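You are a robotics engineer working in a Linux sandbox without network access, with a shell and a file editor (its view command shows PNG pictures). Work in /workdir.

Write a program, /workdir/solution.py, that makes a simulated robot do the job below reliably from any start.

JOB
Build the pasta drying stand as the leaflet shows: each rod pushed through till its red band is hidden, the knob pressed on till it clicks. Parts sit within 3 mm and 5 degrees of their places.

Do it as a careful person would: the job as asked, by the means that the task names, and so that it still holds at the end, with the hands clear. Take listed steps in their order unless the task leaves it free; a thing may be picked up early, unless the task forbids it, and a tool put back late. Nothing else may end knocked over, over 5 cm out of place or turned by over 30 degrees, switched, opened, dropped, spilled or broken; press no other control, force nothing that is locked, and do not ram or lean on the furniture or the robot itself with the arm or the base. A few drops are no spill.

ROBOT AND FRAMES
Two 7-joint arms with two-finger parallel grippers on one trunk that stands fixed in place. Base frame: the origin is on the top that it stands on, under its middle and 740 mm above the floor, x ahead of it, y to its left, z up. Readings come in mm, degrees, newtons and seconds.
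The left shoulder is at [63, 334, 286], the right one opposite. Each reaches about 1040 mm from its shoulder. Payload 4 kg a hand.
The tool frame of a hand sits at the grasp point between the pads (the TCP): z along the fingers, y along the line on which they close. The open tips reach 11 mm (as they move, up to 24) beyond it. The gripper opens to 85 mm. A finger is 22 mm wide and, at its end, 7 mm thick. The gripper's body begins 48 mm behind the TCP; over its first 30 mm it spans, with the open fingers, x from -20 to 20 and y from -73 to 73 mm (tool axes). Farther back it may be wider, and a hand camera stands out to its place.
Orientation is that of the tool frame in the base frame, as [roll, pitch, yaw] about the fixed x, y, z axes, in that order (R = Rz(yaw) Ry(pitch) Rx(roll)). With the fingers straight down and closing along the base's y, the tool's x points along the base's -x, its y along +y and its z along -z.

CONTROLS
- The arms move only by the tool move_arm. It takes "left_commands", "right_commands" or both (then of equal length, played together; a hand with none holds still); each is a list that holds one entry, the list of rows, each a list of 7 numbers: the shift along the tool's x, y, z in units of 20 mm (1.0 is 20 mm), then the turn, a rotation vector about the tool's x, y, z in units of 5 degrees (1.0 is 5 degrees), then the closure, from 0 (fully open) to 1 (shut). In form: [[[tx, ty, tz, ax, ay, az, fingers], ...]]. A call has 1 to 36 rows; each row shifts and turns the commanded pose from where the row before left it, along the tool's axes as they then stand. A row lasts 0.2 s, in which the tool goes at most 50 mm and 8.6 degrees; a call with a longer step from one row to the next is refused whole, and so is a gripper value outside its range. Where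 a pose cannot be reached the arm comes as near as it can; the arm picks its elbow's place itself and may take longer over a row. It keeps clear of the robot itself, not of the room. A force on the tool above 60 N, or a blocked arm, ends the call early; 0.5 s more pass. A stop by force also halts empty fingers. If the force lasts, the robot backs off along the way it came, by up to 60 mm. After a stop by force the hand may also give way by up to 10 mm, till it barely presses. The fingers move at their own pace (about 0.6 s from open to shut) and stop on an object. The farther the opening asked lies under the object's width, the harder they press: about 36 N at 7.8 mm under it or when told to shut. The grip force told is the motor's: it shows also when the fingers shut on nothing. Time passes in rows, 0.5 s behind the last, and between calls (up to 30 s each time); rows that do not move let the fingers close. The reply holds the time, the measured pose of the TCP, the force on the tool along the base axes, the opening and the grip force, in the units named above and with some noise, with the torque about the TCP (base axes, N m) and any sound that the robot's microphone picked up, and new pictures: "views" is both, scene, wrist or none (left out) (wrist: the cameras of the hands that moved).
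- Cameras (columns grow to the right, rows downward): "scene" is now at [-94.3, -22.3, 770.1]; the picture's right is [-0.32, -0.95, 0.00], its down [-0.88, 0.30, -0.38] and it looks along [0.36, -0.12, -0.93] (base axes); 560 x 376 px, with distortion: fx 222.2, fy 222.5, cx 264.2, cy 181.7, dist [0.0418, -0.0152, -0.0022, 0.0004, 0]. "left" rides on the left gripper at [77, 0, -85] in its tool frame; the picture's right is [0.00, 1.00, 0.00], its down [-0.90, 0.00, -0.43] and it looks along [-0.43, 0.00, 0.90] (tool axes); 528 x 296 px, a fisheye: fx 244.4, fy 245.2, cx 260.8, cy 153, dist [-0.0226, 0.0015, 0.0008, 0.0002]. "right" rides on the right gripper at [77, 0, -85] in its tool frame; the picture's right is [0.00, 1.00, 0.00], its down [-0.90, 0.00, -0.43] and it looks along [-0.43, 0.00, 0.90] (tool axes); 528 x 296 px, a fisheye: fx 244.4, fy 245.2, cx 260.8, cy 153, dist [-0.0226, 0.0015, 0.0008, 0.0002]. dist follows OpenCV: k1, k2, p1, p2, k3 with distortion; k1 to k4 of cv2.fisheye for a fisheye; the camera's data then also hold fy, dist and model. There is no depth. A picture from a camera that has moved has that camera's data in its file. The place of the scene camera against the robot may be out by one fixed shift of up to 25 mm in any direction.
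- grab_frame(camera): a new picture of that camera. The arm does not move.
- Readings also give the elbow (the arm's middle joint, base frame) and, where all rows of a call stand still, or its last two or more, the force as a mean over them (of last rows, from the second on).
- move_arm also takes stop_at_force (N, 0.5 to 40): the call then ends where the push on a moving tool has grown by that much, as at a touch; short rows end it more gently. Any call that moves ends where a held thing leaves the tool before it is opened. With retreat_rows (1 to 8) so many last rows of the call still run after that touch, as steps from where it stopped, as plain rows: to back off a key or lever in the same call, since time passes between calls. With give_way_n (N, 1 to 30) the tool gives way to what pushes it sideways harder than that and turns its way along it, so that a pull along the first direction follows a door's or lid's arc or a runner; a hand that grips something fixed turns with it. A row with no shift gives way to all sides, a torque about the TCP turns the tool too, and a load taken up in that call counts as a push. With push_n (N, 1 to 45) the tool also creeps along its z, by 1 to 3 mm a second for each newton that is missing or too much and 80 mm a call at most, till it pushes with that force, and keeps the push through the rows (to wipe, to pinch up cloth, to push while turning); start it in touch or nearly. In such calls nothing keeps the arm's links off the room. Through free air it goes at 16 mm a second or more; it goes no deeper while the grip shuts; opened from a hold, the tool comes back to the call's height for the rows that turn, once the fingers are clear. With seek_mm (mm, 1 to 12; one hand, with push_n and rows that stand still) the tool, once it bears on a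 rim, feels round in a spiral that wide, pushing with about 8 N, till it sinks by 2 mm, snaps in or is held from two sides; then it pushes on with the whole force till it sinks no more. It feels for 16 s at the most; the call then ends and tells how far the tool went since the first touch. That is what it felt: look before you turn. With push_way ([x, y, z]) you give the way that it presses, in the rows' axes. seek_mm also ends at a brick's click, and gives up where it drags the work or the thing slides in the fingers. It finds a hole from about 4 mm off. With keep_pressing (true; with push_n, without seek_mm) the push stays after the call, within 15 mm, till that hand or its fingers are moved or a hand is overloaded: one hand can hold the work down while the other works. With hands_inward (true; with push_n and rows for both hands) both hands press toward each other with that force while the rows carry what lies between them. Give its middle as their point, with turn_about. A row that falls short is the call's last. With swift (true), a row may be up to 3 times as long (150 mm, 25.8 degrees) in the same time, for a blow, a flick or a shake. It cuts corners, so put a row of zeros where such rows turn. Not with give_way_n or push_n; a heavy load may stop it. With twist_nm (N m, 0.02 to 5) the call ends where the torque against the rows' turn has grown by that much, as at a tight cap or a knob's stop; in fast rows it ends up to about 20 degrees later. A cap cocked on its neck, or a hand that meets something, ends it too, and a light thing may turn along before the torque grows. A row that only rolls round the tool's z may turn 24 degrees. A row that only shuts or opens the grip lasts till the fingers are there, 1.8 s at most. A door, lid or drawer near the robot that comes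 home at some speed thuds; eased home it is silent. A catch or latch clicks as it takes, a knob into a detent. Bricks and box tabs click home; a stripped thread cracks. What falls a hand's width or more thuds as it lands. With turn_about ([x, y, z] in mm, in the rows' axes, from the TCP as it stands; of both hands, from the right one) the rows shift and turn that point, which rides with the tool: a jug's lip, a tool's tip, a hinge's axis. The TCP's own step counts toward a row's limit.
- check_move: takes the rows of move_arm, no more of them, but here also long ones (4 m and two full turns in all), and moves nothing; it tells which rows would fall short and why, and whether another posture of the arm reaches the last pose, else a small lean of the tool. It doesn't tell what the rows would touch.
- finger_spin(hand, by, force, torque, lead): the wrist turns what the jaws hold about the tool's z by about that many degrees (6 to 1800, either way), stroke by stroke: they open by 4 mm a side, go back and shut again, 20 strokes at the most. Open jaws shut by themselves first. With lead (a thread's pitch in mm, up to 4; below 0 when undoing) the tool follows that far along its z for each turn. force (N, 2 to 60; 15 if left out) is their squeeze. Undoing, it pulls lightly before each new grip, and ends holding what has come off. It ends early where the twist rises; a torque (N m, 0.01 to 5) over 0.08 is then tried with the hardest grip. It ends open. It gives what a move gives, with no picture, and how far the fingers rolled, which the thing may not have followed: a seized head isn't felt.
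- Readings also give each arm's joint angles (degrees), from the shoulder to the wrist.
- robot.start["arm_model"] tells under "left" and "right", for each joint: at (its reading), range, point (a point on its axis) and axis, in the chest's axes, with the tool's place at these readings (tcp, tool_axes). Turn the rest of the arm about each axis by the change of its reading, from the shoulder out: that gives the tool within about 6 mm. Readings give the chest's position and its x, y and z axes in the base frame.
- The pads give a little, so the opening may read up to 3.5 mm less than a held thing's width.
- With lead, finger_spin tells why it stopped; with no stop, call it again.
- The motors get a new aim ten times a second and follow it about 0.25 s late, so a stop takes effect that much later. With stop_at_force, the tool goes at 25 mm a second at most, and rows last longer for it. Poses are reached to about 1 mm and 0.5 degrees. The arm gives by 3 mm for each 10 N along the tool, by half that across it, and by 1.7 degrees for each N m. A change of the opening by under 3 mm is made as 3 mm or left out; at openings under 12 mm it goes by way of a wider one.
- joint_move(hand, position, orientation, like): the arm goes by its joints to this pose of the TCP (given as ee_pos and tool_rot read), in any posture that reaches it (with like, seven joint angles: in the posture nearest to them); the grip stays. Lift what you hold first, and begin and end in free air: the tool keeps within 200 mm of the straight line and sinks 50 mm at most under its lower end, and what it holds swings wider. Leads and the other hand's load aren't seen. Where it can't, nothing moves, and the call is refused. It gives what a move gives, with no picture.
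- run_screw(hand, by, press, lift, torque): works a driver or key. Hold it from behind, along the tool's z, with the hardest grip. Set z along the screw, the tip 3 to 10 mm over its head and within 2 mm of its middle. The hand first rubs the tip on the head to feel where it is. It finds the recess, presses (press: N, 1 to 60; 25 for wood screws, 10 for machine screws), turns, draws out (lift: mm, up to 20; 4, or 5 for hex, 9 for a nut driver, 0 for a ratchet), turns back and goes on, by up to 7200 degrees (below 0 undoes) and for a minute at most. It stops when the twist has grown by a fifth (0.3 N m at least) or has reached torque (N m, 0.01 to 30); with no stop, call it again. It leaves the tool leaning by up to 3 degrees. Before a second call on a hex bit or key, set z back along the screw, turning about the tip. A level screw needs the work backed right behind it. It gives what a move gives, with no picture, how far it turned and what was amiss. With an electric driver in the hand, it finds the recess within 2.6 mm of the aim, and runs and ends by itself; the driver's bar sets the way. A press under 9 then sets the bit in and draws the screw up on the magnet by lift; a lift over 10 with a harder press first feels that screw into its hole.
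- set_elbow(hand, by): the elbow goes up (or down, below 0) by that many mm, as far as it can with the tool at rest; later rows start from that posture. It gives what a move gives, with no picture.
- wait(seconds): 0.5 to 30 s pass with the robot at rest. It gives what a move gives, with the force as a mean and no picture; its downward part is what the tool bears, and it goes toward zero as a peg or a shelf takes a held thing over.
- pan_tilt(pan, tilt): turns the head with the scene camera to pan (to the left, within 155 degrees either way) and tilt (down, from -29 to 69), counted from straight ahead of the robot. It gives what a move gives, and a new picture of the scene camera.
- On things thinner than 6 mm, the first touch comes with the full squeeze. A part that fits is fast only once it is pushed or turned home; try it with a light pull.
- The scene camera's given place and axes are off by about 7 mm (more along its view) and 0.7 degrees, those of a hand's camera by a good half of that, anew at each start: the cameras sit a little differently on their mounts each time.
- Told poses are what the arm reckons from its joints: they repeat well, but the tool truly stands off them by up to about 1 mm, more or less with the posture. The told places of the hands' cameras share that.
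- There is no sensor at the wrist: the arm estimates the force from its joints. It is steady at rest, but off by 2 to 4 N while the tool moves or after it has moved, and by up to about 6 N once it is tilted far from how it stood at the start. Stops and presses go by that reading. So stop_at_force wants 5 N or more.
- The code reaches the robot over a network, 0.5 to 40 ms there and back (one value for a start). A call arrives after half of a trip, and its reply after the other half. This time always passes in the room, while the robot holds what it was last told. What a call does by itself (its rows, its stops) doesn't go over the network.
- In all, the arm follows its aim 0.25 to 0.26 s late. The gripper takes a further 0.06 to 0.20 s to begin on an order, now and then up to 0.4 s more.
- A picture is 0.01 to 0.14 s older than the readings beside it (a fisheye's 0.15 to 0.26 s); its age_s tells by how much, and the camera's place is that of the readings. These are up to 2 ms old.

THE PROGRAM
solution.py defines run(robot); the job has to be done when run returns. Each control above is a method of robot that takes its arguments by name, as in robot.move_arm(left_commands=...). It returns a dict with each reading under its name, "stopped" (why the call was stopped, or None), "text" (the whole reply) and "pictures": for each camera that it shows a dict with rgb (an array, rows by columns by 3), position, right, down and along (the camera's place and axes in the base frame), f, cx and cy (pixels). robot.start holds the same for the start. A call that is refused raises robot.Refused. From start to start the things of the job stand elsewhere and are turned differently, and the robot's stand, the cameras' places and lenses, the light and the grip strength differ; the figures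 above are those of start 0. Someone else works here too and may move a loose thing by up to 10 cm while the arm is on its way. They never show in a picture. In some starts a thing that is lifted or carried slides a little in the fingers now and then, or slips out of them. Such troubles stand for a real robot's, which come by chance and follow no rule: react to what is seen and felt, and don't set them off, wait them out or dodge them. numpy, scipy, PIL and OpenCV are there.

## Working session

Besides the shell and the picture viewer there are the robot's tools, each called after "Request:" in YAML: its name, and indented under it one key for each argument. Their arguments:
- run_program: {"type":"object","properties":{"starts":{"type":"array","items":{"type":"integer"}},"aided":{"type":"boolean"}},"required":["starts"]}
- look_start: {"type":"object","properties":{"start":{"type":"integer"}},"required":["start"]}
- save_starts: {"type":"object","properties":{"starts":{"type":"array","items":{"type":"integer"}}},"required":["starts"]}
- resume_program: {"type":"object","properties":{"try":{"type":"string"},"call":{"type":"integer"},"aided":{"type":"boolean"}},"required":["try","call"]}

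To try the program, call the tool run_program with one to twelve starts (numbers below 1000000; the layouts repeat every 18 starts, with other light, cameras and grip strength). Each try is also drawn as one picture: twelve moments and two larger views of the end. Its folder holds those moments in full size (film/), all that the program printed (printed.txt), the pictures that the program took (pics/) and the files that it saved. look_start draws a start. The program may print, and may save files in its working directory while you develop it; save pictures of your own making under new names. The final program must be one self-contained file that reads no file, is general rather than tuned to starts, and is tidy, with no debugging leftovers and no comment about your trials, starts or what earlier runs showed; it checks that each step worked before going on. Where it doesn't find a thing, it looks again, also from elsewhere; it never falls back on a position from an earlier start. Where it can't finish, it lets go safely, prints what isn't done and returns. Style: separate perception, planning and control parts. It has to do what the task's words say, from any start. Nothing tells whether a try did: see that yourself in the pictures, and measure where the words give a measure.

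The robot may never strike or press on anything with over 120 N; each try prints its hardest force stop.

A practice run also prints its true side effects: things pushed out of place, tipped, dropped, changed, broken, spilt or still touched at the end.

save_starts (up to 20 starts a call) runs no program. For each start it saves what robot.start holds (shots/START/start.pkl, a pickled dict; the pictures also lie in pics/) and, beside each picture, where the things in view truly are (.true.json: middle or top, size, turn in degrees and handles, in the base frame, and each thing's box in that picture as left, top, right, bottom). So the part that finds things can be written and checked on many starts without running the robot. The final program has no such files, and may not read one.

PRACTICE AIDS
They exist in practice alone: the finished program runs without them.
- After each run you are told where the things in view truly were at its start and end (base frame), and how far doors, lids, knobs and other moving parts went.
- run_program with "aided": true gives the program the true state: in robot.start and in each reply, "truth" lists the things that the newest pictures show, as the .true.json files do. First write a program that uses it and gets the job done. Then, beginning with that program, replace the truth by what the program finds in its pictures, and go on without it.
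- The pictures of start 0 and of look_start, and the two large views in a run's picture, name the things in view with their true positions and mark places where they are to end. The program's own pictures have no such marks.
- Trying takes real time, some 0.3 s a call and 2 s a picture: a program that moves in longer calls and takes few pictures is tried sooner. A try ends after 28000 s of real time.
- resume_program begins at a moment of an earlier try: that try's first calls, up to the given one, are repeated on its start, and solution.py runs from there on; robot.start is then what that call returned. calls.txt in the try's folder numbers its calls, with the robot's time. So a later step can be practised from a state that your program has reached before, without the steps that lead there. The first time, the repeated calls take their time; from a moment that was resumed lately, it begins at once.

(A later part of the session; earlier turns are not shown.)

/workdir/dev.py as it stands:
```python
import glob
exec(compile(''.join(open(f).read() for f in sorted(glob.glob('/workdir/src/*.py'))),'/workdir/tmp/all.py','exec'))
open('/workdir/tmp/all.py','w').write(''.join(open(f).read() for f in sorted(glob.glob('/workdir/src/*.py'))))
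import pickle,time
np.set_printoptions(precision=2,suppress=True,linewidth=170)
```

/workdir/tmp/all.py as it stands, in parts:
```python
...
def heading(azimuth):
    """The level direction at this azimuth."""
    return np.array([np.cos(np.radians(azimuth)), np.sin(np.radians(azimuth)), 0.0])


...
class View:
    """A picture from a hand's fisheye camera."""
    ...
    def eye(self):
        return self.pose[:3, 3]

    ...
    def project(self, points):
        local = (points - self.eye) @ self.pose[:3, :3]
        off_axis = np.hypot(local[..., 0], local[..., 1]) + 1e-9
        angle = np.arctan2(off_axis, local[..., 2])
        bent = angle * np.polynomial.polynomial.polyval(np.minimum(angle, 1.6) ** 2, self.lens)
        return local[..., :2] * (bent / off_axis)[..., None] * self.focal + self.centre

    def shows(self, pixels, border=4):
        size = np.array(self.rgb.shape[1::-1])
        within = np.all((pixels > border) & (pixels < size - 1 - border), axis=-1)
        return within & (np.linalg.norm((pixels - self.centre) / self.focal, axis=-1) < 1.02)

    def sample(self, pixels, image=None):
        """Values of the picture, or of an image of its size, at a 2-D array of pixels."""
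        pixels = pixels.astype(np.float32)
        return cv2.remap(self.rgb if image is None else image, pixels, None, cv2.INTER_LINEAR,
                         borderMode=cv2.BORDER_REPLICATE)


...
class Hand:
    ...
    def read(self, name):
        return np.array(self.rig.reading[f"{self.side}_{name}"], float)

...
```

Request:
run_program:
  starts: [0,1,2,3,4,5,6,7,8]
  aided: true

```text
start 0: the program ran to its end; ended at 30 s after 18 calls; force stops 0; side effects: none; picture: runs/009_start0/film.png
truly, at the start (base frame, mm): lower foot bar middle [212.0, -261.0, 15.0], turned 124.0 degrees; upper foot bar middle [192.0, -4.0, 15.0], turned -40.0 degrees; drilled post middle [319.0, 162.0, 27.0], turned 90.0 degrees; drying rod middle [325.0, -657.0, 18.0], turned 180.0 degrees; drying rod middle [246.0, -760.0, 6.0], turned 156.0 degrees; drying rod middle [325.0, -598.0, 18.0], turned 180.0 degrees; drying rod middle [325.0, -569.0, 18.0], turned 180.0 degrees; drying rod middle [325.0, -541.0, 18.0], turned 180.0 degrees; drying rod middle [325.0, -512.0, 18.0], turned 180.0 degrees; drying rod middle [325.0, -483.0, 18.0], turned 180.0 degrees; drying rod middle [325.0, -454.0, 18.0], turned 180.0 degrees; drying rod middle [423.0, -293.0, 6.0], turned -65.0 degrees; acorn knob middle [409.0, 70.0, 17.0], turned 48.0 degrees
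truly, at the end (base frame, mm): lower foot bar middle [212.0, -261.0, 15.0], turned 124.0 degrees; upper foot bar middle [192.0, -4.0, 15.0], turned -40.0 degrees; drilled post middle [319.0, 162.0, 27.0], turned 90.0 degrees; drying rod middle [325.0, -657.0, 18.0], turned 180.0 degrees; drying rod middle [246.0, -760.0, 6.0], turned 156.0 degrees; drying rod middle [325.0, -598.0, 18.0], turned 180.0 degrees; drying rod middle [325.0, -569.0, 18.0], turned 180.0 degrees; drying rod middle [325.0, -541.0, 18.0], turned 180.0 degrees; drying rod middle [325.0, -512.0, 18.0], turned 180.0 degrees; drying rod middle [325.0, -483.0, 18.0], turned 180.0 degrees; drying rod middle [325.0, -454.0, 18.0], turned 180.0 degrees; drying rod middle [423.0, -293.0, 6.0], turned -65.0 degrees; acorn knob middle [409.0, 70.0, 17.0], turned 48.0 degrees

start 1: the program ran to its end; ended at 32 s after 19 calls; force stops 0; side effects: none; picture: runs/009_start1/film.png
truly, at the start (base frame, mm): lower foot bar middle [312.0, 64.0, 15.0], turned -90.0 degrees; upper foot bar middle [142.0, 489.0, 15.0], turned 4.0 degrees; drilled post middle [269.0, 412.0, 27.0], turned 90.0 degrees; drying rod middle [275.0, -407.0, 18.0], turned 180.0 degrees; drying rod middle [275.0, -376.0, 18.0], turned -180.0 degrees; drying rod middle [275.0, -347.0, 18.0], turned -180.0 degrees; drying rod middle [315.0, -486.0, 6.0], turned 169.0 degrees; drying rod middle [275.0, -291.0, 18.0], turned 180.0 degrees; drying rod middle [275.0, -262.0, 18.0], turned 180.0 degrees; drying rod middle [275.0, -233.0, 18.0], turned 180.0 degrees; drying rod middle [152.0, -97.0, 6.0], turned -180.0 degrees; drying rod middle [403.0, 18.0, 6.0], turned -105.0 degrees; acorn knob middle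 [228.0, 153.0, 17.0], turned 142.0 degrees
truly, at the end (base frame, mm): lower foot bar middle [312.0, 64.0, 15.0], turned -90.0 degrees; upper foot bar middle [142.0, 489.0, 15.0], turned 4.0 degrees; drilled post middle [269.0, 412.0, 27.0], turned 90.0 degrees; drying rod middle [275.0, -407.0, 18.0], turned 180.0 degrees; drying rod middle [275.0, -376.0, 18.0], turned -180.0 degrees; drying rod middle [275.0, -347.0, 18.0], turned -180.0 degrees; drying rod middle [315.0, -486.0, 6.0], turned 169.0 degrees; drying rod middle [275.0, -291.0, 18.0], turned 180.0 degrees; drying rod middle [275.0, -262.0, 18.0], turned 180.0 degrees; drying rod middle [275.0, -233.0, 18.0], turned 180.0 degrees; drying rod middle [152.0, -97.0, 6.0], turned -180.0 degrees; drying rod middle [403.0, 18.0, 6.0], turned -105.0 degrees; acorn knob middle [228.0, 153.0, 17.0], turned 142.0 degrees

start 2: the program ran to its end; ended at 24 s after 13 calls; force stops 0; side effects: none; picture: runs/009_start2/film.png
truly, at the start (base frame, mm): lower foot bar middle [248.0, -190.0, 15.0], turned 75.0 degrees; upper foot bar middle [216.0, 62.0, 15.0], turned 170.0 degrees; drilled post middle [319.0, 162.0, 27.0], turned 90.0 degrees; drying rod middle [325.0, -657.0, 18.0], turned 180.0 degrees; drying rod middle [325.0, -626.0, 18.0], turned -180.0 degrees; drying rod middle [325.0, -597.0, 18.0], turned -180.0 degrees; drying rod middle [325.0, -568.0, 18.0], turned -180.0 degrees; drying rod middle [325.0, -541.0, 18.0], turned 180.0 degrees; drying rod middle [325.0, -512.0, 18.0], turned 180.0 degrees; drying rod middle [325.0, -483.0, 18.0], turned 180.0 degrees; drying rod middle [326.0, -734.0, 6.0], turned -6.0 degrees; drying rod middle [440.0, -312.0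, 6.0], turned 67.0 degrees; acorn knob middle [455.0, -64.0, 17.0], turned 45.0 degrees; leaflet middle [-26.0, -618.0, 133.0], turned 103.0 degrees
truly, at the end (base frame, mm): lower foot bar middle [248.0, -190.0, 15.0], turned 75.0 degrees; upper foot bar middle [216.0, 62.0, 15.0], turned 170.0 degrees; drilled post middle [319.0, 162.0, 27.0], turned 90.0 degrees; drying rod middle [325.0, -657.0, 18.0], turned 180.0 degrees; drying rod middle [325.0, -626.0, 18.0], turned -180.0 degrees; drying rod middle [325.0, -597.0, 18.0], turned -180.0 degrees; drying rod middle [325.0, -568.0, 18.0], turned -180.0 degrees; drying rod middle [325.0, -541.0, 18.0], turned 180.0 degrees; drying rod middle [325.0, -512.0, 18.0], turned 180.0 degrees; drying rod middle [325.0, -483.0, 18.0], turned 180.0 degrees; drying rod middle [326.0, -734.0, 6.0], turned -6.0 degrees; drying rod middle [440.0, -312.0, 6.0], turned 67.0 degrees; acorn knob middle [455.0, -64.0, 17.0], turned 45.0 degrees; leaflet middle [-26.0, -618.0, 133.0], turned 103.0 degrees

start 3: the program ran to its end; ended at 34 s after 21 calls; force stops 0; side effects: none; picture: runs/009_start3/film.png
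truly, at the start (base frame, mm): lower foot bar middle [222.0, -181.0, 15.0], turned -70.0 degrees; upper foot bar middle [270.0, 72.0, 15.0], turned -7.0 degrees; drilled post middle [319.0, 162.0, 27.0], turned 90.0 degrees; drying rod middle [325.0, -657.0, 18.0], turned 180.0 degrees; drying rod middle [325.0, -626.0, 18.0], turned -180.0 degrees; drying rod middle [325.0, -597.0, 18.0], turned -180.0 degrees; drying rod middle [325.0, -568.0, 18.0], turned -180.0 degrees; drying rod middle [325.0, -541.0, 18.0], turned 180.0 degrees; drying rod middle [325.0, -512.0, 18.0], turned 180.0 degrees; drying rod middle [325.0, -483.0, 18.0], turned 180.0 degrees; drying rod middle [325.0, -454.0, 18.0], turned 180.0 degrees; drying rod middle [325.0, -425.0, 18.0], turned -180.0 degrees; acorn knob middle [367.0, -293.0, 17.0], turned -21.0 degrees
truly, at the end (base frame, mm): lower foot bar middle [222.0, -181.0, 15.0], turned -70.0 degrees; upper foot bar middle [270.0, 72.0, 15.0], turned -7.0 degrees; drilled post middle [319.0, 162.0, 27.0], turned 90.0 degrees; drying rod middle [325.0, -657.0, 18.0], turned 180.0 degrees; drying rod middle [325.0, -626.0, 18.0], turned -180.0 degrees; drying rod middle [325.0, -597.0, 18.0], turned -180.0 degrees; drying rod middle [325.0, -568.0, 18.0], turned -180.0 degrees; drying rod middle [325.0, -541.0, 18.0], turned 180.0 degrees; drying rod middle [325.0, -512.0, 18.0], turned 180.0 degrees; drying rod middle [325.0, -483.0, 18.0], turned 180.0 degrees; drying rod middle [325.0, -454.0, 18.0], turned 180.0 degrees; drying rod middle [325.0, -425.0, 18.0], turned -180.0 degrees; acorn knob middle [367.0, -293.0, 17.0], turned -21.0 degrees

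start 4: the program ran to its end; ended at 32 s after 20 calls; force stops 0; side effects: none; picture: runs/009_start4/film.png
truly, at the start (base frame, mm): lower foot bar middle [180.0, -237.0, 15.0], turned 88.0 degrees; upper foot bar middle [194.0, 30.0, 15.0], turned 16.0 degrees; drilled post middle [219.0, 162.0, 27.0], turned 90.0 degrees; drying rod middle [225.0, -657.0, 18.0], turned 180.0 degrees; drying rod middle [222.0, -761.0, 6.0], turned 167.0 degrees; drying rod middle [225.0, -598.0, 18.0], turned 180.0 degrees; drying rod middle [225.0, -569.0, 18.0], turned 180.0 degrees; drying rod middle [225.0, -541.0, 18.0], turned 180.0 degrees; drying rod middle [225.0, -512.0, 18.0], turned 180.0 degrees; drying rod middle [225.0, -483.0, 18.0], turned 180.0 degrees; drying rod middle [324.0, -206.0, 6.0], turned 116.0 degrees; drying rod middle [225.0, -425.0, 18.0], turned 180.0 degrees; acorn knob middle [10.0, -168.0, 17.0], turned 30.0 degrees
truly, at the end (base frame, mm): lower foot bar middle [180.0, -237.0, 15.0], turned 88.0 degrees; upper foot bar middle [194.0, 30.0, 15.0], turned 16.0 degrees; drilled post middle [219.0, 162.0, 27.0], turned 90.0 degrees; drying rod middle [225.0, -657.0, 18.0], turned 180.0 degrees; drying rod middle [222.0, -761.0, 6.0], turned 167.0 degrees; drying rod middle [225.0, -598.0, 18.0], turned 180.0 degrees; drying rod middle [225.0, -569.0, 18.0], turned 180.0 degrees; drying rod middle [225.0, -541.0, 18.0], turned 180.0 degrees; drying rod middle [225.0, -512.0, 18.0], turned 180.0 degrees; drying rod middle [225.0, -483.0, 18.0], turned 180.0 degrees; drying rod middle [324.0, -206.0, 6.0], turned 116.0 degrees; drying rod middle [225.0, -425.0, 18.0], turned 180.0 degrees; acorn knob middle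 [10.0, -168.0, 17.0], turned 30.0 degrees

start 5: the program ran to its end; ended at 31 s after 19 calls; force stops 0; side effects: none; picture: runs/009_start5/film.png
truly, at the start (base frame, mm): lower foot bar middle [243.0, -50.0, 15.0], turned -112.0 degrees; upper foot bar middle [275.0, 165.0, 15.0], turned 4.0 degrees; drilled post middle [269.0, 262.0, 27.0], turned 90.0 degrees; drying rod middle [162.0, -658.0, 6.0], turned 22.0 degrees; drying rod middle [275.0, -526.0, 18.0], turned -180.0 degrees; drying rod middle [275.0, -497.0, 18.0], turned -180.0 degrees; drying rod middle [211.0, -468.0, 16.0], turned 0.0 degrees; drying rod middle [275.0, -441.0, 18.0], turned 180.0 degrees; drying rod middle [275.0, -412.0, 18.0], turned 180.0 degrees; drying rod middle [275.0, -383.0, 18.0], turned 180.0 degrees; drying rod middle [275.0, -354.0, 18.0], turned 180.0 degrees; drying rod middle [275.0, -325.0, 18.0], turned 180.0 degrees; acorn knob middle [335.0, -257.0, 17.0], turned -67.0 degrees
truly, at the end (base frame, mm): lower foot bar middle [243.0, -50.0, 15.0], turned -112.0 degrees; upper foot bar middle [275.0, 165.0, 15.0], turned 4.0 degrees; drilled post middle [269.0, 262.0, 27.0], turned 90.0 degrees; drying rod middle [162.0, -658.0, 6.0], turned 22.0 degrees; drying rod middle [275.0, -526.0, 18.0], turned -180.0 degrees; drying rod middle [275.0, -497.0, 18.0], turned -180.0 degrees; drying rod middle [211.0, -468.0, 16.0], turned 0.0 degrees; drying rod middle [275.0, -441.0, 18.0], turned 180.0 degrees; drying rod middle [275.0, -412.0, 18.0], turned 180.0 degrees; drying rod middle [275.0, -383.0, 18.0], turned 180.0 degrees; drying rod middle [275.0, -354.0, 18.0], turned 180.0 degrees; drying rod middle [275.0, -325.0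, 18.0], turned 180.0 degrees; acorn knob middle [335.0, -257.0, 17.0], turned -67.0 degrees

start 6: the program ran to its end; ended at 29 s after 19 calls; force stops 0; side effects: none; picture: runs/009_start6/film.png
truly, at the start (base frame, mm): lower foot bar middle [193.0, -135.0, 15.0], turned 160.0 degrees; upper foot bar middle [276.0, 126.0, 15.0], turned 172.0 degrees; drilled post middle [219.0, 212.0, 27.0], turned 90.0 degrees; drying rod middle [225.0, -607.0, 18.0], turned 180.0 degrees; drying rod middle [225.0, -577.0, 18.0], turned 180.0 degrees; drying rod middle [225.0, -548.0, 18.0], turned 180.0 degrees; drying rod middle [225.0, -519.0, 18.0], turned 180.0 degrees; drying rod middle [241.0, -695.0, 6.0], turned -5.0 degrees; drying rod middle [225.0, -462.0, 18.0], turned 180.0 degrees; drying rod middle [225.0, -433.0, 18.0], turned 180.0 degrees; drying rod middle [225.0, -404.0, 18.0], turned 180.0 degrees; drying rod middle [242.0, -245.0, 6.0], turned -2.0 degrees; acorn knob middle [165.0, -21.0, 17.0], turned 155.0 degrees
truly, at the end (base frame, mm): lower foot bar middle [193.0, -135.0, 15.0], turned 160.0 degrees; upper foot bar middle [276.0, 126.0, 15.0], turned 172.0 degrees; drilled post middle [219.0, 212.0, 27.0], turned 90.0 degrees; drying rod middle [225.0, -607.0, 18.0], turned 180.0 degrees; drying rod middle [225.0, -577.0, 18.0], turned 180.0 degrees; drying rod middle [225.0, -548.0, 18.0], turned 180.0 degrees; drying rod middle [225.0, -519.0, 18.0], turned 180.0 degrees; drying rod middle [241.0, -695.0, 6.0], turned -5.0 degrees; drying rod middle [225.0, -462.0, 18.0], turned 180.0 degrees; drying rod middle [225.0, -433.0, 18.0], turned 180.0 degrees; drying rod middle [225.0, -404.0, 18.0], turned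 180.0 degrees; drying rod middle [242.0, -245.0, 6.0], turned -2.0 degrees; acorn knob middle [165.0, -21.0, 17.0], turned 155.0 degrees

start 7: the program ran to its end; ended at 32 s after 20 calls; force stops 0; side effects: none; picture: runs/009_start7/film.png
truly, at the start (base frame, mm): lower foot bar middle [171.0, -208.0, 15.0], turned 102.0 degrees; upper foot bar middle [212.0, 32.0, 15.0], turned -16.0 degrees; drilled post middle [219.0, 162.0, 27.0], turned 90.0 degrees; drying rod middle [247.0, -717.0, 6.0], turned 11.0 degrees; drying rod middle [225.0, -627.0, 18.0], turned 180.0 degrees; drying rod middle [225.0, -598.0, 18.0], turned 180.0 degrees; drying rod middle [225.0, -569.0, 18.0], turned 180.0 degrees; drying rod middle [225.0, -541.0, 18.0], turned 180.0 degrees; drying rod middle [225.0, -512.0, 18.0], turned 180.0 degrees; drying rod middle [225.0, -483.0, 18.0], turned 180.0 degrees; drying rod middle [225.0, -454.0, 18.0], turned 180.0 degrees; drying rod middle [225.0, -425.0, 18.0], turned 180.0 degrees; acorn knob middle [303.0, -194.0, 17.0], turned -13.0 degrees
truly, at the end (base frame, mm): lower foot bar middle [171.0, -208.0, 15.0], turned 102.0 degrees; upper foot bar middle [212.0, 32.0, 15.0], turned -16.0 degrees; drilled post middle [219.0, 162.0, 27.0], turned 90.0 degrees; drying rod middle [247.0, -717.0, 6.0], turned 11.0 degrees; drying rod middle [225.0, -627.0, 18.0], turned 180.0 degrees; drying rod middle [225.0, -598.0, 18.0], turned 180.0 degrees; drying rod middle [225.0, -569.0, 18.0], turned 180.0 degrees; drying rod middle [225.0, -541.0, 18.0], turned 180.0 degrees; drying rod middle [225.0, -512.0, 18.0], turned 180.0 degrees; drying rod middle [225.0, -483.0, 18.0], turned 180.0 degrees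; drying rod middle [225.0, -454.0, 18.0], turned 180.0 degrees; drying rod middle [225.0, -425.0, 18.0], turned 180.0 degrees; acorn knob middle [303.0, -194.0, 17.0], turned -13.0 degrees

start 8: the program ran to its end; ended at 28 s after 18 calls; force stops 0; side effects: none; picture: runs/009_start8/film.png
truly, at the start (base frame, mm): lower foot bar middle [165.0, -232.0, 15.0], turned -1.0 degrees; upper foot bar middle [236.0, -2.0, 15.0], turned 134.0 degrees; drilled post middle [269.0, 162.0, 27.0], turned 90.0 degrees; drying rod middle [275.0, -657.0, 18.0], turned 180.0 degrees; drying rod middle [275.0, -627.0, 18.0], turned 180.0 degrees; drying rod middle [260.0, -754.0, 6.0], turned -153.0 degrees; drying rod middle [275.0, -569.0, 18.0], turned 180.0 degrees; drying rod middle [275.0, -541.0, 18.0], turned 180.0 degrees; drying rod middle [275.0, -512.0, 18.0], turned 180.0 degrees; drying rod middle [275.0, -483.0, 18.0], turned 180.0 degrees; drying rod middle [275.0, -454.0, 18.0], turned 180.0 degrees; drying rod middle [293.0, -356.0, 6.0], turned 3.0 degrees; acorn knob middle [360.0, -150.0, 17.0], turned 90.0 degrees
truly, at the end (base frame, mm): lower foot bar middle [165.0, -232.0, 15.0], turned -1.0 degrees; upper foot bar middle [236.0, -2.0, 15.0], turned 134.0 degrees; drilled post middle [269.0, 162.0, 27.0], turned 90.0 degrees; drying rod middle [275.0, -657.0, 18.0], turned 180.0 degrees; drying rod middle [275.0, -627.0, 18.0], turned 180.0 degrees; drying rod middle [260.0, -754.0, 6.0], turned -153.0 degrees; drying rod middle [275.0, -569.0, 18.0], turned 180.0 degrees; drying rod middle [275.0, -541.0, 18.0], turned 180.0 degrees; drying rod middle [275.0, -512.0, 18.0], turned 180.0 degrees; drying rod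 middle [275.0, -483.0, 18.0], turned 180.0 degrees; drying rod middle [275.0, -454.0, 18.0], turned 180.0 degrees; drying rod middle [293.0, -356.0, 6.0], turned 3.0 degrees; acorn knob middle [360.0, -150.0, 17.0], turned 90.0 degrees
```

Request:
run_program:
  starts: [9,10,11,12,13,14,15,16,17]
  aided: true

```text
start 9: the program ran to its end; ended at 46 s after 21 calls; force stops 0; side effects: none; picture: runs/010_start9/film.png
truly, at the start (base frame, mm): lower foot bar middle [232.0, 39.0, 15.0], turned -23.0 degrees; upper foot bar middle [314.0, 290.0, 15.0], turned -178.0 degrees; drilled post middle [269.0, 412.0, 27.0], turned 90.0 degrees; drying rod middle [252.0, -533.0, 6.0], turned -159.0 degrees; drying rod middle [184.0, -91.0, 6.0], turned -168.0 degrees; drying rod middle [275.0, -348.0, 18.0], turned 180.0 degrees; drying rod middle [275.0, -319.0, 18.0], turned 180.0 degrees; drying rod middle [275.0, -291.0, 18.0], turned 180.0 degrees; drying rod middle [275.0, -262.0, 18.0], turned 180.0 degrees; drying rod middle [275.0, -233.0, 18.0], turned 180.0 degrees; drying rod middle [275.0, -204.0, 18.0], turned 180.0 degrees; drying rod middle [275.0, -175.0, 18.0], turned 180.0 degrees; acorn knob middle [278.0, 203.0, 17.0], turned 99.0 degrees
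truly, at the end (base frame, mm): lower foot bar middle [232.0, 39.0, 15.0], turned -23.0 degrees; upper foot bar middle [314.0, 290.0, 15.0], turned -178.0 degrees; drilled post middle [269.0, 412.0, 27.0], turned 90.0 degrees; drying rod middle [252.0, -533.0, 6.0], turned -159.0 degrees; drying rod middle [184.0, -91.0, 6.0], turned -168.0 degrees; drying rod middle [275.0, -348.0, 18.0], turned 180.0 degrees; drying rod middle [275.0, -319.0, 18.0], turned 180.0 degrees; drying rod middle [275.0, -291.0, 18.0], turned 180.0 degrees; drying rod middle [275.0, -262.0, 18.0], turned 180.0 degrees; drying rod middle [275.0, -233.0, 18.0], turned 180.0 degrees; drying rod middle [275.0, -204.0, 18.0], turned 180.0 degrees; drying rod middle [275.0, -175.0, 18.0], turned 180.0 degrees; acorn knob middle [278.0, 203.0, 17.0], turned 99.0 degrees

start 10: the program ran to its end; ended at 28 s after 18 calls; force stops 0; side effects: none; picture: runs/010_start10/film.png
truly, at the start (base frame, mm): lower foot bar middle [359.0, -249.0, 15.0], turned 102.0 degrees; upper foot bar middle [181.0, 78.0, 15.0], turned 180.0 degrees; drilled post middle [219.0, 162.0, 27.0], turned 90.0 degrees; drying rod middle [225.0, -657.0, 18.0], turned 180.0 degrees; drying rod middle [126.0, -745.0, 6.0], turned -19.0 degrees; drying rod middle [225.0, -598.0, 18.0], turned 180.0 degrees; drying rod middle [225.0, -569.0, 18.0], turned 180.0 degrees; drying rod middle [225.0, -541.0, 18.0], turned 180.0 degrees; drying rod middle [225.0, -512.0, 18.0], turned 180.0 degrees; drying rod middle [64.0, -168.0, 6.0], turned -34.0 degrees; drying rod middle [247.0, -239.0, 6.0], turned -88.0 degrees; drying rod middle [225.0, -425.0, 18.0], turned 180.0 degrees; acorn knob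 middle [317.0, -68.0, 17.0], turned -120.0 degrees
truly, at the end (base frame, mm): lower foot bar middle [359.0, -249.0, 15.0], turned 102.0 degrees; upper foot bar middle [181.0, 78.0, 15.0], turned 180.0 degrees; drilled post middle [219.0, 162.0, 27.0], turned 90.0 degrees; drying rod middle [225.0, -657.0, 18.0], turned 180.0 degrees; drying rod middle [126.0, -745.0, 6.0], turned -19.0 degrees; drying rod middle [225.0, -598.0, 18.0], turned 180.0 degrees; drying rod middle [225.0, -569.0, 18.0], turned 180.0 degrees; drying rod middle [225.0, -541.0, 18.0], turned 180.0 degrees; drying rod middle [225.0, -512.0, 18.0], turned 180.0 degrees; drying rod middle [64.0, -168.0, 6.0], turned -34.0 degrees; drying rod middle [247.0, -239.0, 6.0], turned -88.0 degrees; drying rod middle [225.0, -425.0, 18.0], turned 180.0 degrees; acorn knob middle [317.0, -68.0, 17.0], turned -120.0 degrees

start 11: the program ran to its end; ended at 33 s after 20 calls; force stops 0; side effects: none; picture: runs/010_start11/film.png
truly, at the start (base frame, mm): lower foot bar middle [77.0, -161.0, 15.0], turned 32.0 degrees; upper foot bar middle [196.0, 37.0, 15.0], turned -4.0 degrees; drilled post middle [219.0, 162.0, 27.0], turned 90.0 degrees; drying rod middle [245.0, -739.0, 6.0], turned 167.0 degrees; drying rod middle [201.0, -657.0, 18.0], turned 0.0 degrees; drying rod middle [225.0, -597.0, 18.0], turned -180.0 degrees; drying rod middle [225.0, -568.0, 18.0], turned -180.0 degrees; drying rod middle [225.0, -541.0, 18.0], turned 180.0 degrees; drying rod middle [225.0, -512.0, 18.0], turned 180.0 degrees; drying rod middle [225.0, -483.0, 18.0], turned 180.0 degrees; drying rod middle [225.0, -454.0, 18.0], turned 180.0 degrees; drying rod middle [225.0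, -425.0, 18.0], turned 180.0 degrees; acorn knob middle [239.0, -367.0, 17.0], turned -92.0 degrees; leaflet middle [-117.0, -528.0, 133.0], turned 88.0 degrees
truly, at the end (base frame, mm): lower foot bar middle [77.0, -161.0, 15.0], turned 32.0 degrees; upper foot bar middle [196.0, 37.0, 15.0], turned -4.0 degrees; drilled post middle [219.0, 162.0, 27.0], turned 90.0 degrees; drying rod middle [245.0, -739.0, 6.0], turned 167.0 degrees; drying rod middle [201.0, -657.0, 18.0], turned 0.0 degrees; drying rod middle [225.0, -597.0, 18.0], turned -180.0 degrees; drying rod middle [225.0, -568.0, 18.0], turned -180.0 degrees; drying rod middle [225.0, -541.0, 18.0], turned 180.0 degrees; drying rod middle [225.0, -512.0, 18.0], turned 180.0 degrees; drying rod middle [225.0, -483.0, 18.0], turned 180.0 degrees; drying rod middle [225.0, -454.0, 18.0], turned 180.0 degrees; drying rod middle [225.0, -425.0, 18.0], turned 180.0 degrees; acorn knob middle [239.0, -367.0, 17.0], turned -92.0 degrees

start 12: the program ran to its end; ended at 23 s after 13 calls; force stops 0; side effects: none; picture: runs/010_start12/film.png
truly, at the start (base frame, mm): lower foot bar middle [104.0, -227.0, 15.0], turned 2.0 degrees; upper foot bar middle [288.0, -36.0, 15.0], turned -119.0 degrees; drilled post middle [219.0, 162.0, 27.0], turned 90.0 degrees; drying rod middle [228.0, -734.0, 6.0], turned -173.0 degrees; drying rod middle [225.0, -627.0, 18.0], turned 180.0 degrees; drying rod middle [225.0, -598.0, 18.0], turned 180.0 degrees; drying rod middle [225.0, -569.0, 18.0], turned 180.0 degrees; drying rod middle [225.0, -541.0, 18.0], turned 180.0 degrees; drying rod middle [225.0, -512.0, 18.0], turned 180.0 degrees; drying rod middle [225.0, -483.0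, 18.0], turned 180.0 degrees; drying rod middle [225.0, -454.0, 18.0], turned 180.0 degrees; drying rod middle [225.0, -425.0, 18.0], turned 180.0 degrees; acorn knob middle [357.0, -311.0, 17.0], turned -39.0 degrees; leaflet middle [-153.0, -547.0, 133.0], turned 76.0 degrees
truly, at the end (base frame, mm): lower foot bar middle [104.0, -227.0, 15.0], turned 2.0 degrees; upper foot bar middle [288.0, -36.0, 15.0], turned -119.0 degrees; drilled post middle [219.0, 162.0, 27.0], turned 90.0 degrees; drying rod middle [228.0, -734.0, 6.0], turned -173.0 degrees; drying rod middle [225.0, -627.0, 18.0], turned 180.0 degrees; drying rod middle [225.0, -598.0, 18.0], turned 180.0 degrees; drying rod middle [225.0, -569.0, 18.0], turned 180.0 degrees; drying rod middle [225.0, -541.0, 18.0], turned 180.0 degrees; drying rod middle [225.0, -512.0, 18.0], turned 180.0 degrees; drying rod middle [225.0, -483.0, 18.0], turned 180.0 degrees; drying rod middle [225.0, -454.0, 18.0], turned 180.0 degrees; drying rod middle [225.0, -425.0, 18.0], turned 180.0 degrees; acorn knob middle [357.0, -311.0, 17.0], turned -39.0 degrees

start 13: the program ran to its end; ended at 34 s after 20 calls; force stops 0; side effects: none; picture: runs/010_start13/film.png
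truly, at the start (base frame, mm): lower foot bar middle [178.0, 75.0, 15.0], turned -73.0 degrees; upper foot bar middle [408.0, 107.0, 15.0], turned -75.0 degrees; drilled post middle [269.0, 412.0, 27.0], turned 90.0 degrees; drying rod middle [275.0, -407.0, 18.0], turned 180.0 degrees; drying rod middle [275.0, -377.0, 18.0], turned 180.0 degrees; drying rod middle [275.0, -348.0, 18.0], turned 180.0 degrees; drying rod middle [225.0, -510.0, 6.0], turned -160.0 degrees; drying rod middle [275.0, -291.0, 18.0], turned 180.0 degrees; drying rod middle [275.0, -262.0, 18.0], turned 180.0 degrees; drying rod middle [275.0, -233.0, 18.0], turned 180.0 degrees; drying rod middle [275.0, -204.0, 18.0], turned 180.0 degrees; drying rod middle [275.0, -138.0, 6.0], turned 4.0 degrees; acorn knob middle [351.0, 479.0, 17.0], turned -51.0 degrees
truly, at the end (base frame, mm): lower foot bar middle [178.0, 75.0, 15.0], turned -73.0 degrees; upper foot bar middle [408.0, 107.0, 15.0], turned -75.0 degrees; drilled post middle [269.0, 412.0, 27.0], turned 90.0 degrees; drying rod middle [275.0, -407.0, 18.0], turned 180.0 degrees; drying rod middle [275.0, -377.0, 18.0], turned 180.0 degrees; drying rod middle [275.0, -348.0, 18.0], turned 180.0 degrees; drying rod middle [225.0, -510.0, 6.0], turned -160.0 degrees; drying rod middle [275.0, -291.0, 18.0], turned 180.0 degrees; drying rod middle [275.0, -262.0, 18.0], turned 180.0 degrees; drying rod middle [275.0, -233.0, 18.0], turned 180.0 degrees; drying rod middle [275.0, -204.0, 18.0], turned 180.0 degrees; drying rod middle [275.0, -138.0, 6.0], turned 4.0 degrees; acorn knob middle [351.0, 479.0, 17.0], turned -51.0 degrees

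start 14: the program ran to its end; ended at 24 s after 13 calls; force stops 0; side effects: none; picture: runs/010_start14/film.png
truly, at the start (base frame, mm): lower foot bar middle [182.0, -241.0, 15.0], turned 107.0 degrees; upper foot bar middle [273.0, 92.0, 15.0], turned 4.0 degrees; drilled post middle [219.0, 162.0, 27.0], turned 90.0 degrees; drying rod middle [109.0, -761.0, 6.0], turned -177.0 degrees; drying rod middle [225.0, -626.0, 18.0], turned -180.0 degrees; drying rod middle [225.0, -597.0, 18.0], turned -180.0 degrees; drying rod middle [225.0, -568.0, 18.0], turned -180.0 degrees; drying rod middle [225.0, -541.0, 18.0], turned 180.0 degrees; drying rod middle [225.0, -512.0, 18.0], turned 180.0 degrees; drying rod middle [338.0, -193.0, 6.0], turned 106.0 degrees; drying rod middle [225.0, -454.0, 18.0], turned 180.0 degrees; drying rod middle [225.0, -425.0, 18.0], turned 180.0 degrees; acorn knob middle [94.0, -44.0, 17.0], turned -131.0 degrees
truly, at the end (base frame, mm): lower foot bar middle [182.0, -241.0, 15.0], turned 107.0 degrees; upper foot bar middle [273.0, 92.0, 15.0], turned 4.0 degrees; drilled post middle [219.0, 162.0, 27.0], turned 90.0 degrees; drying rod middle [109.0, -761.0, 6.0], turned -177.0 degrees; drying rod middle [225.0, -626.0, 18.0], turned -180.0 degrees; drying rod middle [225.0, -597.0, 18.0], turned -180.0 degrees; drying rod middle [225.0, -568.0, 18.0], turned -180.0 degrees; drying rod middle [225.0, -541.0, 18.0], turned 180.0 degrees; drying rod middle [225.0, -512.0, 18.0], turned 180.0 degrees; drying rod middle [338.0, -193.0, 6.0], turned 106.0 degrees; drying rod middle [225.0, -454.0, 18.0], turned 180.0 degrees; drying rod middle [225.0, -425.0, 18.0], turned 180.0 degrees; acorn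 knob middle [94.0, -44.0, 17.0], turned -131.0 degrees

start 15: the program ran to its end; ended at 37 s after 23 calls; force stops 0; side effects: none; picture: runs/010_start15/film.png
truly, at the start (base frame, mm): lower foot bar middle [308.0, -295.0, 15.0], turned -4.0 degrees; upper foot bar middle [256.0, 36.0, 15.0], turned 142.0 degrees; drilled post middle [269.0, 212.0, 27.0], turned 90.0 degrees; drying rod middle [275.0, -607.0, 18.0], turned 180.0 degrees; drying rod middle [275.0, -577.0, 18.0], turned 180.0 degrees; drying rod middle [275.0, -548.0, 18.0], turned 180.0 degrees; drying rod middle [209.0, -699.0, 6.0], turned -5.0 degrees; drying rod middle [275.0, -491.0, 18.0], turned 180.0 degrees; drying rod middle [275.0, -462.0, 18.0], turned 180.0 degrees; drying rod middle [275.0, -433.0, 18.0], turned 180.0 degrees; drying rod middle [275.0, -404.0, 18.0], turned 180.0 degrees; drying rod middle [275.0, -375.0, 18.0], turned 180.0 degrees; acorn knob middle [328.0, -134.0, 17.0], turned 28.0 degrees
truly, at the end (base frame, mm): lower foot bar middle [308.0, -295.0, 15.0], turned -4.0 degrees; upper foot bar middle [256.0, 36.0, 15.0], turned 142.0 degrees; drilled post middle [269.0, 212.0, 27.0], turned 90.0 degrees; drying rod middle [275.0, -607.0, 18.0], turned 180.0 degrees; drying rod middle [275.0, -577.0, 18.0], turned 180.0 degrees; drying rod middle [275.0, -548.0, 18.0], turned 180.0 degrees; drying rod middle [209.0, -699.0, 6.0], turned -5.0 degrees; drying rod middle [275.0, -491.0, 18.0], turned 180.0 degrees; drying rod middle [275.0, -462.0, 18.0], turned 180.0 degrees; drying rod middle [275.0, -433.0, 18.0], turned 180.0 degrees; drying rod middle [275.0, -404.0, 18.0], turned 180.0 degrees; drying rod middle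 [275.0, -375.0, 18.0], turned 180.0 degrees; acorn knob middle [328.0, -134.0, 17.0], turned 28.0 degrees

start 16: the program ran to its end; ended at 32 s after 20 calls; force stops 0; side effects: none; picture: runs/010_start16/film.png
truly, at the start (base frame, mm): lower foot bar middle [156.0, -182.0, 15.0], turned -92.0 degrees; upper foot bar middle [236.0, 31.0, 15.0], turned 176.0 degrees; drilled post middle [219.0, 162.0, 27.0], turned 90.0 degrees; drying rod middle [225.0, -657.0, 18.0], turned 180.0 degrees; drying rod middle [225.0, -627.0, 18.0], turned 180.0 degrees; drying rod middle [225.0, -598.0, 18.0], turned 180.0 degrees; drying rod middle [225.0, -569.0, 18.0], turned 180.0 degrees; drying rod middle [244.0, -765.0, 6.0], turned -160.0 degrees; drying rod middle [225.0, -512.0, 18.0], turned 180.0 degrees; drying rod middle [225.0, -483.0, 18.0], turned 180.0 degrees; drying rod middle [225.0, -454.0, 18.0], turned 180.0 degrees; drying rod middle [244.0, -250.0, 6.0], turned 80.0 degrees; acorn knob middle [314.0, -101.0, 17.0], turned -71.0 degrees
truly, at the end (base frame, mm): lower foot bar middle [156.0, -182.0, 15.0], turned -92.0 degrees; upper foot bar middle [236.0, 31.0, 15.0], turned 176.0 degrees; drilled post middle [219.0, 162.0, 27.0], turned 90.0 degrees; drying rod middle [225.0, -657.0, 18.0], turned 180.0 degrees; drying rod middle [225.0, -627.0, 18.0], turned 180.0 degrees; drying rod middle [225.0, -598.0, 18.0], turned 180.0 degrees; drying rod middle [225.0, -569.0, 18.0], turned 180.0 degrees; drying rod middle [244.0, -765.0, 6.0], turned -160.0 degrees; drying rod middle [225.0, -512.0, 18.0], turned 180.0 degrees; drying rod middle [225.0, -483.0, 18.0], turned 180.0 degrees; drying rod middle [225.0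, -454.0, 18.0], turned 180.0 degrees; drying rod middle [244.0, -250.0, 6.0], turned 80.0 degrees; acorn knob middle [314.0, -101.0, 17.0], turned -71.0 degrees

start 17: the program ran to its end; ended at 29 s after 18 calls; force stops 0; side effects: none; picture: runs/010_start17/film.png
truly, at the start (base frame, mm): lower foot bar middle [187.0, -203.0, 15.0], turned 92.0 degrees; upper foot bar middle [348.0, -45.0, 15.0], turned 80.0 degrees; drilled post middle [219.0, 162.0, 27.0], turned 90.0 degrees; drying rod middle [173.0, -769.0, 6.0], turned 175.0 degrees; drying rod middle [225.0, -627.0, 18.0], turned 180.0 degrees; drying rod middle [225.0, -598.0, 18.0], turned 180.0 degrees; drying rod middle [225.0, -569.0, 18.0], turned 180.0 degrees; drying rod middle [261.0, -220.0, 6.0], turned -90.0 degrees; drying rod middle [225.0, -512.0, 18.0], turned 180.0 degrees; drying rod middle [225.0, -483.0, 18.0], turned 180.0 degrees; drying rod middle [225.0, -454.0, 18.0], turned 180.0 degrees; drying rod middle [225.0, -425.0, 18.0], turned 180.0 degrees; acorn knob middle [100.0, -220.0, 17.0], turned -52.0 degrees
truly, at the end (base frame, mm): lower foot bar middle [187.0, -203.0, 15.0], turned 92.0 degrees; upper foot bar middle [348.0, -45.0, 15.0], turned 80.0 degrees; drilled post middle [219.0, 162.0, 27.0], turned 90.0 degrees; drying rod middle [173.0, -769.0, 6.0], turned 175.0 degrees; drying rod middle [225.0, -627.0, 18.0], turned 180.0 degrees; drying rod middle [225.0, -598.0, 18.0], turned 180.0 degrees; drying rod middle [225.0, -569.0, 18.0], turned 180.0 degrees; drying rod middle [261.0, -220.0, 6.0], turned -90.0 degrees; drying rod middle [225.0, -512.0, 18.0], turned 180.0 degrees; drying rod middle [225.0, -483.0, 18.0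], turned 180.0 degrees; drying rod middle [225.0, -454.0, 18.0], turned 180.0 degrees; drying rod middle [225.0, -425.0, 18.0], turned 180.0 degrees; acorn knob middle [100.0, -220.0, 17.0], turned -52.0 degrees
```

```bash
cd /workdir && cat > data.py <<'EOF'
import pickle,glob,numpy as np
def survey(s):
    return pickle.load(open(glob.glob(f'/workdir/runs/0[01][09]_start{s}/log.pkl')[0],'rb'))
def truth(s):
    out=[]
    for h,p,r,t in survey(s):
        for x in (t or []):
            if not any(y['name']==x['name'] and np.abs(np.subtract(y['centre'],x['centre'])).max()<3 for y in out): out.append(x)
    return out
EOF
python3 -c "
from data import *
import cv2
l=survey(0); print(l[0][3][:2] if l[0][3] else l[0][2].get('truth')); print([len(truth(s)) for s in range(18)])
ims=[cv2.resize(survey(s)[[0,3][s%2]][1]['rgb'][:,:,::-1],None,fx=.6,fy=.6,interpolation=cv2.INTER_AREA) for s in range(18)]
ims+= [ims[0]*0]*2
cv2.imwrite('tmp/m.png',np.vstack([np.hstack(ims[i:i+5]) for i in range(0,20,5)]))
"
```

```text
[{'name': 'lower foot bar', 'centre': [212.0, -261.0, 15.0], 'size': [260.0, 50.0, 30.0], 'yaw': 124.0, 'tilt': 0, 'foot_top_z': [0.0, 30.0]}, {'name': 'upper foot bar', 'centre': [192.0, -4.0, 15.0], 'size': [260.0, 50.0, 30.0], 'yaw': -40.0, 'tilt': 0, 'foot_top_z': [0.0, 30.0]}]
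[14, 13, 14, 14, 13, 13, 13, 13, 14, 13, 13, 14, 14, 13, 13, 13, 13, 13]
```

View /workdir/tmp/m.png

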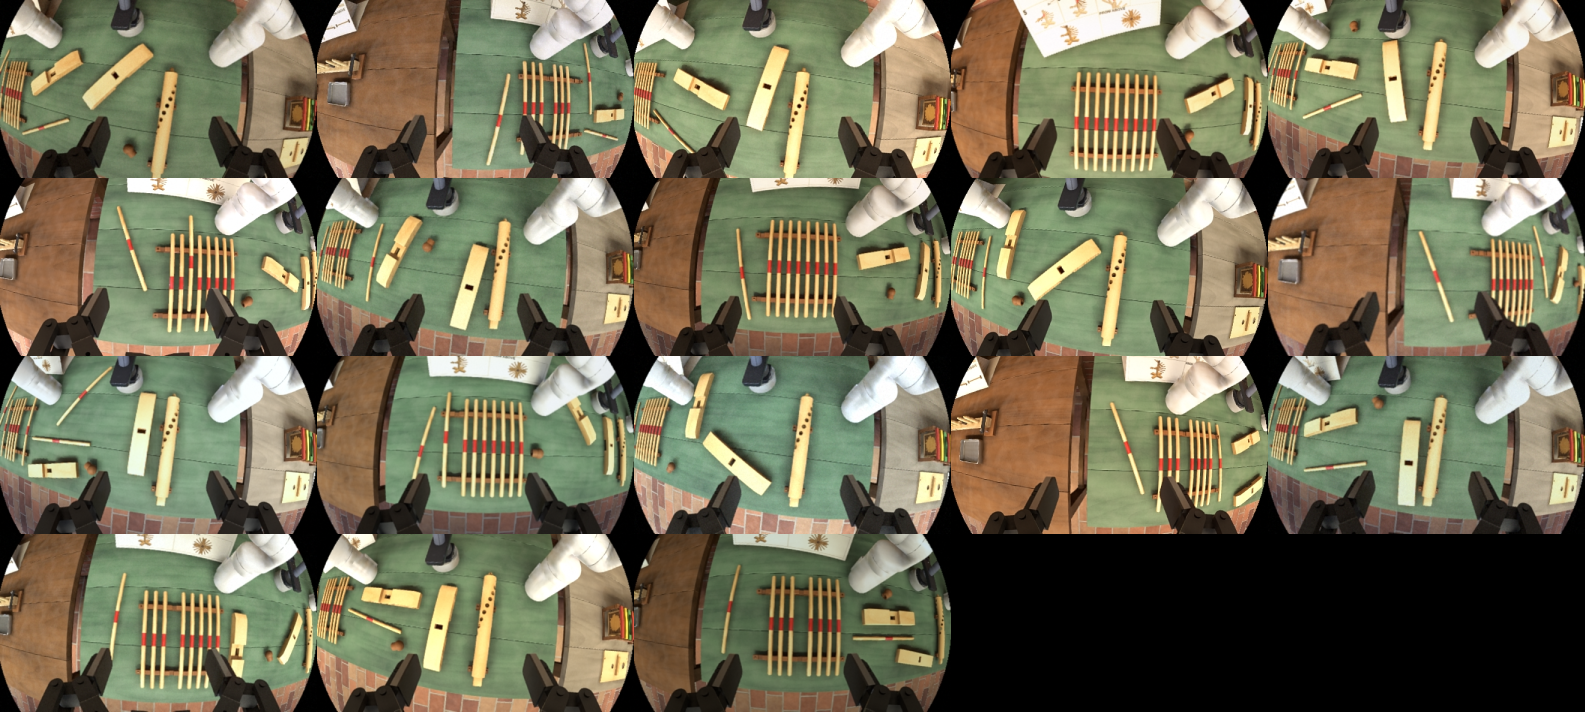

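```bash
cd /workdir && cat > c1.py <<'EOF'
exec(open('dev.py').read())
from data import *
import matplotlib; matplotlib.use('Agg'); import matplotlib.pyplot as plt
S={k:[] for k in ('table','wood','red','brown','rack','arm','rod')}
def tablecol(v):
    c=v.rgb.reshape(-1,3)+4; u=np.log(c[:,0]/c[:,1]); w=np.log(c[:,2]/c[:,1])
    m=(u<-0.1)&(w<-0.05)&(c[:,1]>50)
    return np.median(c[m],0)
TC=[]
for s in range(18):
    tr=truth(s)
    for h,p,r,_ in survey(s):
        v=View(p,np.eye(4)); tc=tablecol(v); TC.append(tc)
        def add(k,P):
            u=v.project(np.array(P,float)); ok=v.shows(u)&(u[:,1]<180)&(np.linalg.norm(np.array(P)-v.eye,axis=1)<500)
            if ok.any(): S[k].append((v.sample(u[ok][None])[0]+4)/tc)
        for t in tr:
            c=np.array(t['centre']); d=heading(t['yaw'])
            if 'bar' in t['name']: add('wood',[c+15*Z+d*x+np.cross(d,Z)*y for x in (-90,-60,60,90) for y in (-10,10)])
            if 'rod' in t['name']: add('red',[c+d*x for x in (-8,0,8)]); add('rod',[c+d*x for x in (-50,50,130,-130)])
            if 'knob' in t['name']: add('brown',[c+[x,y,5] for x in (-5,5) for y in (-5,5)])
        add('table',[[x,y,0] for x in range(150,400,60) for y in range(-500,400,60)])
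        add('arm',[[62,y,z] for y in (-332,332) for z in (60,100,150)])
print(np.percentile(TC,[0,5,50,95,100],axis=0))
TC=np.array(TC); print(np.percentile(np.log(TC[:,[0,2]]/TC[:,[1]]),[0,5,50,95,100],axis=0))
f,a=plt.subplots(1,2,figsize=(14,6))
for k,c in dict(table='g',wood='y',rod='orange',red='r',brown='k',arm='b').items():
    x=np.log(np.vstack(S[k])); a[0].plot(x[:,0]-x[:,1],x[:,2]-x[:,1],'.',c=c,ms=2); a[1].plot(x[:,0]-x[:,1],x[:,1],'.',c=c,ms=2)
for b in a:b.grid()
plt.tight_layout(); plt.savefig('tmp/c.png',dpi=80)
EOF
python3 c1.py
```

```text
Traceback (most recent call last):
  File "/workdir/c1.py", line 3, in <module>
    import matplotlib; matplotlib.use('Agg'); import matplotlib.pyplot as plt
    ^^^^^^^^^^^^^^^^^
ModuleNotFoundError: No module named 'matplotlib'
```

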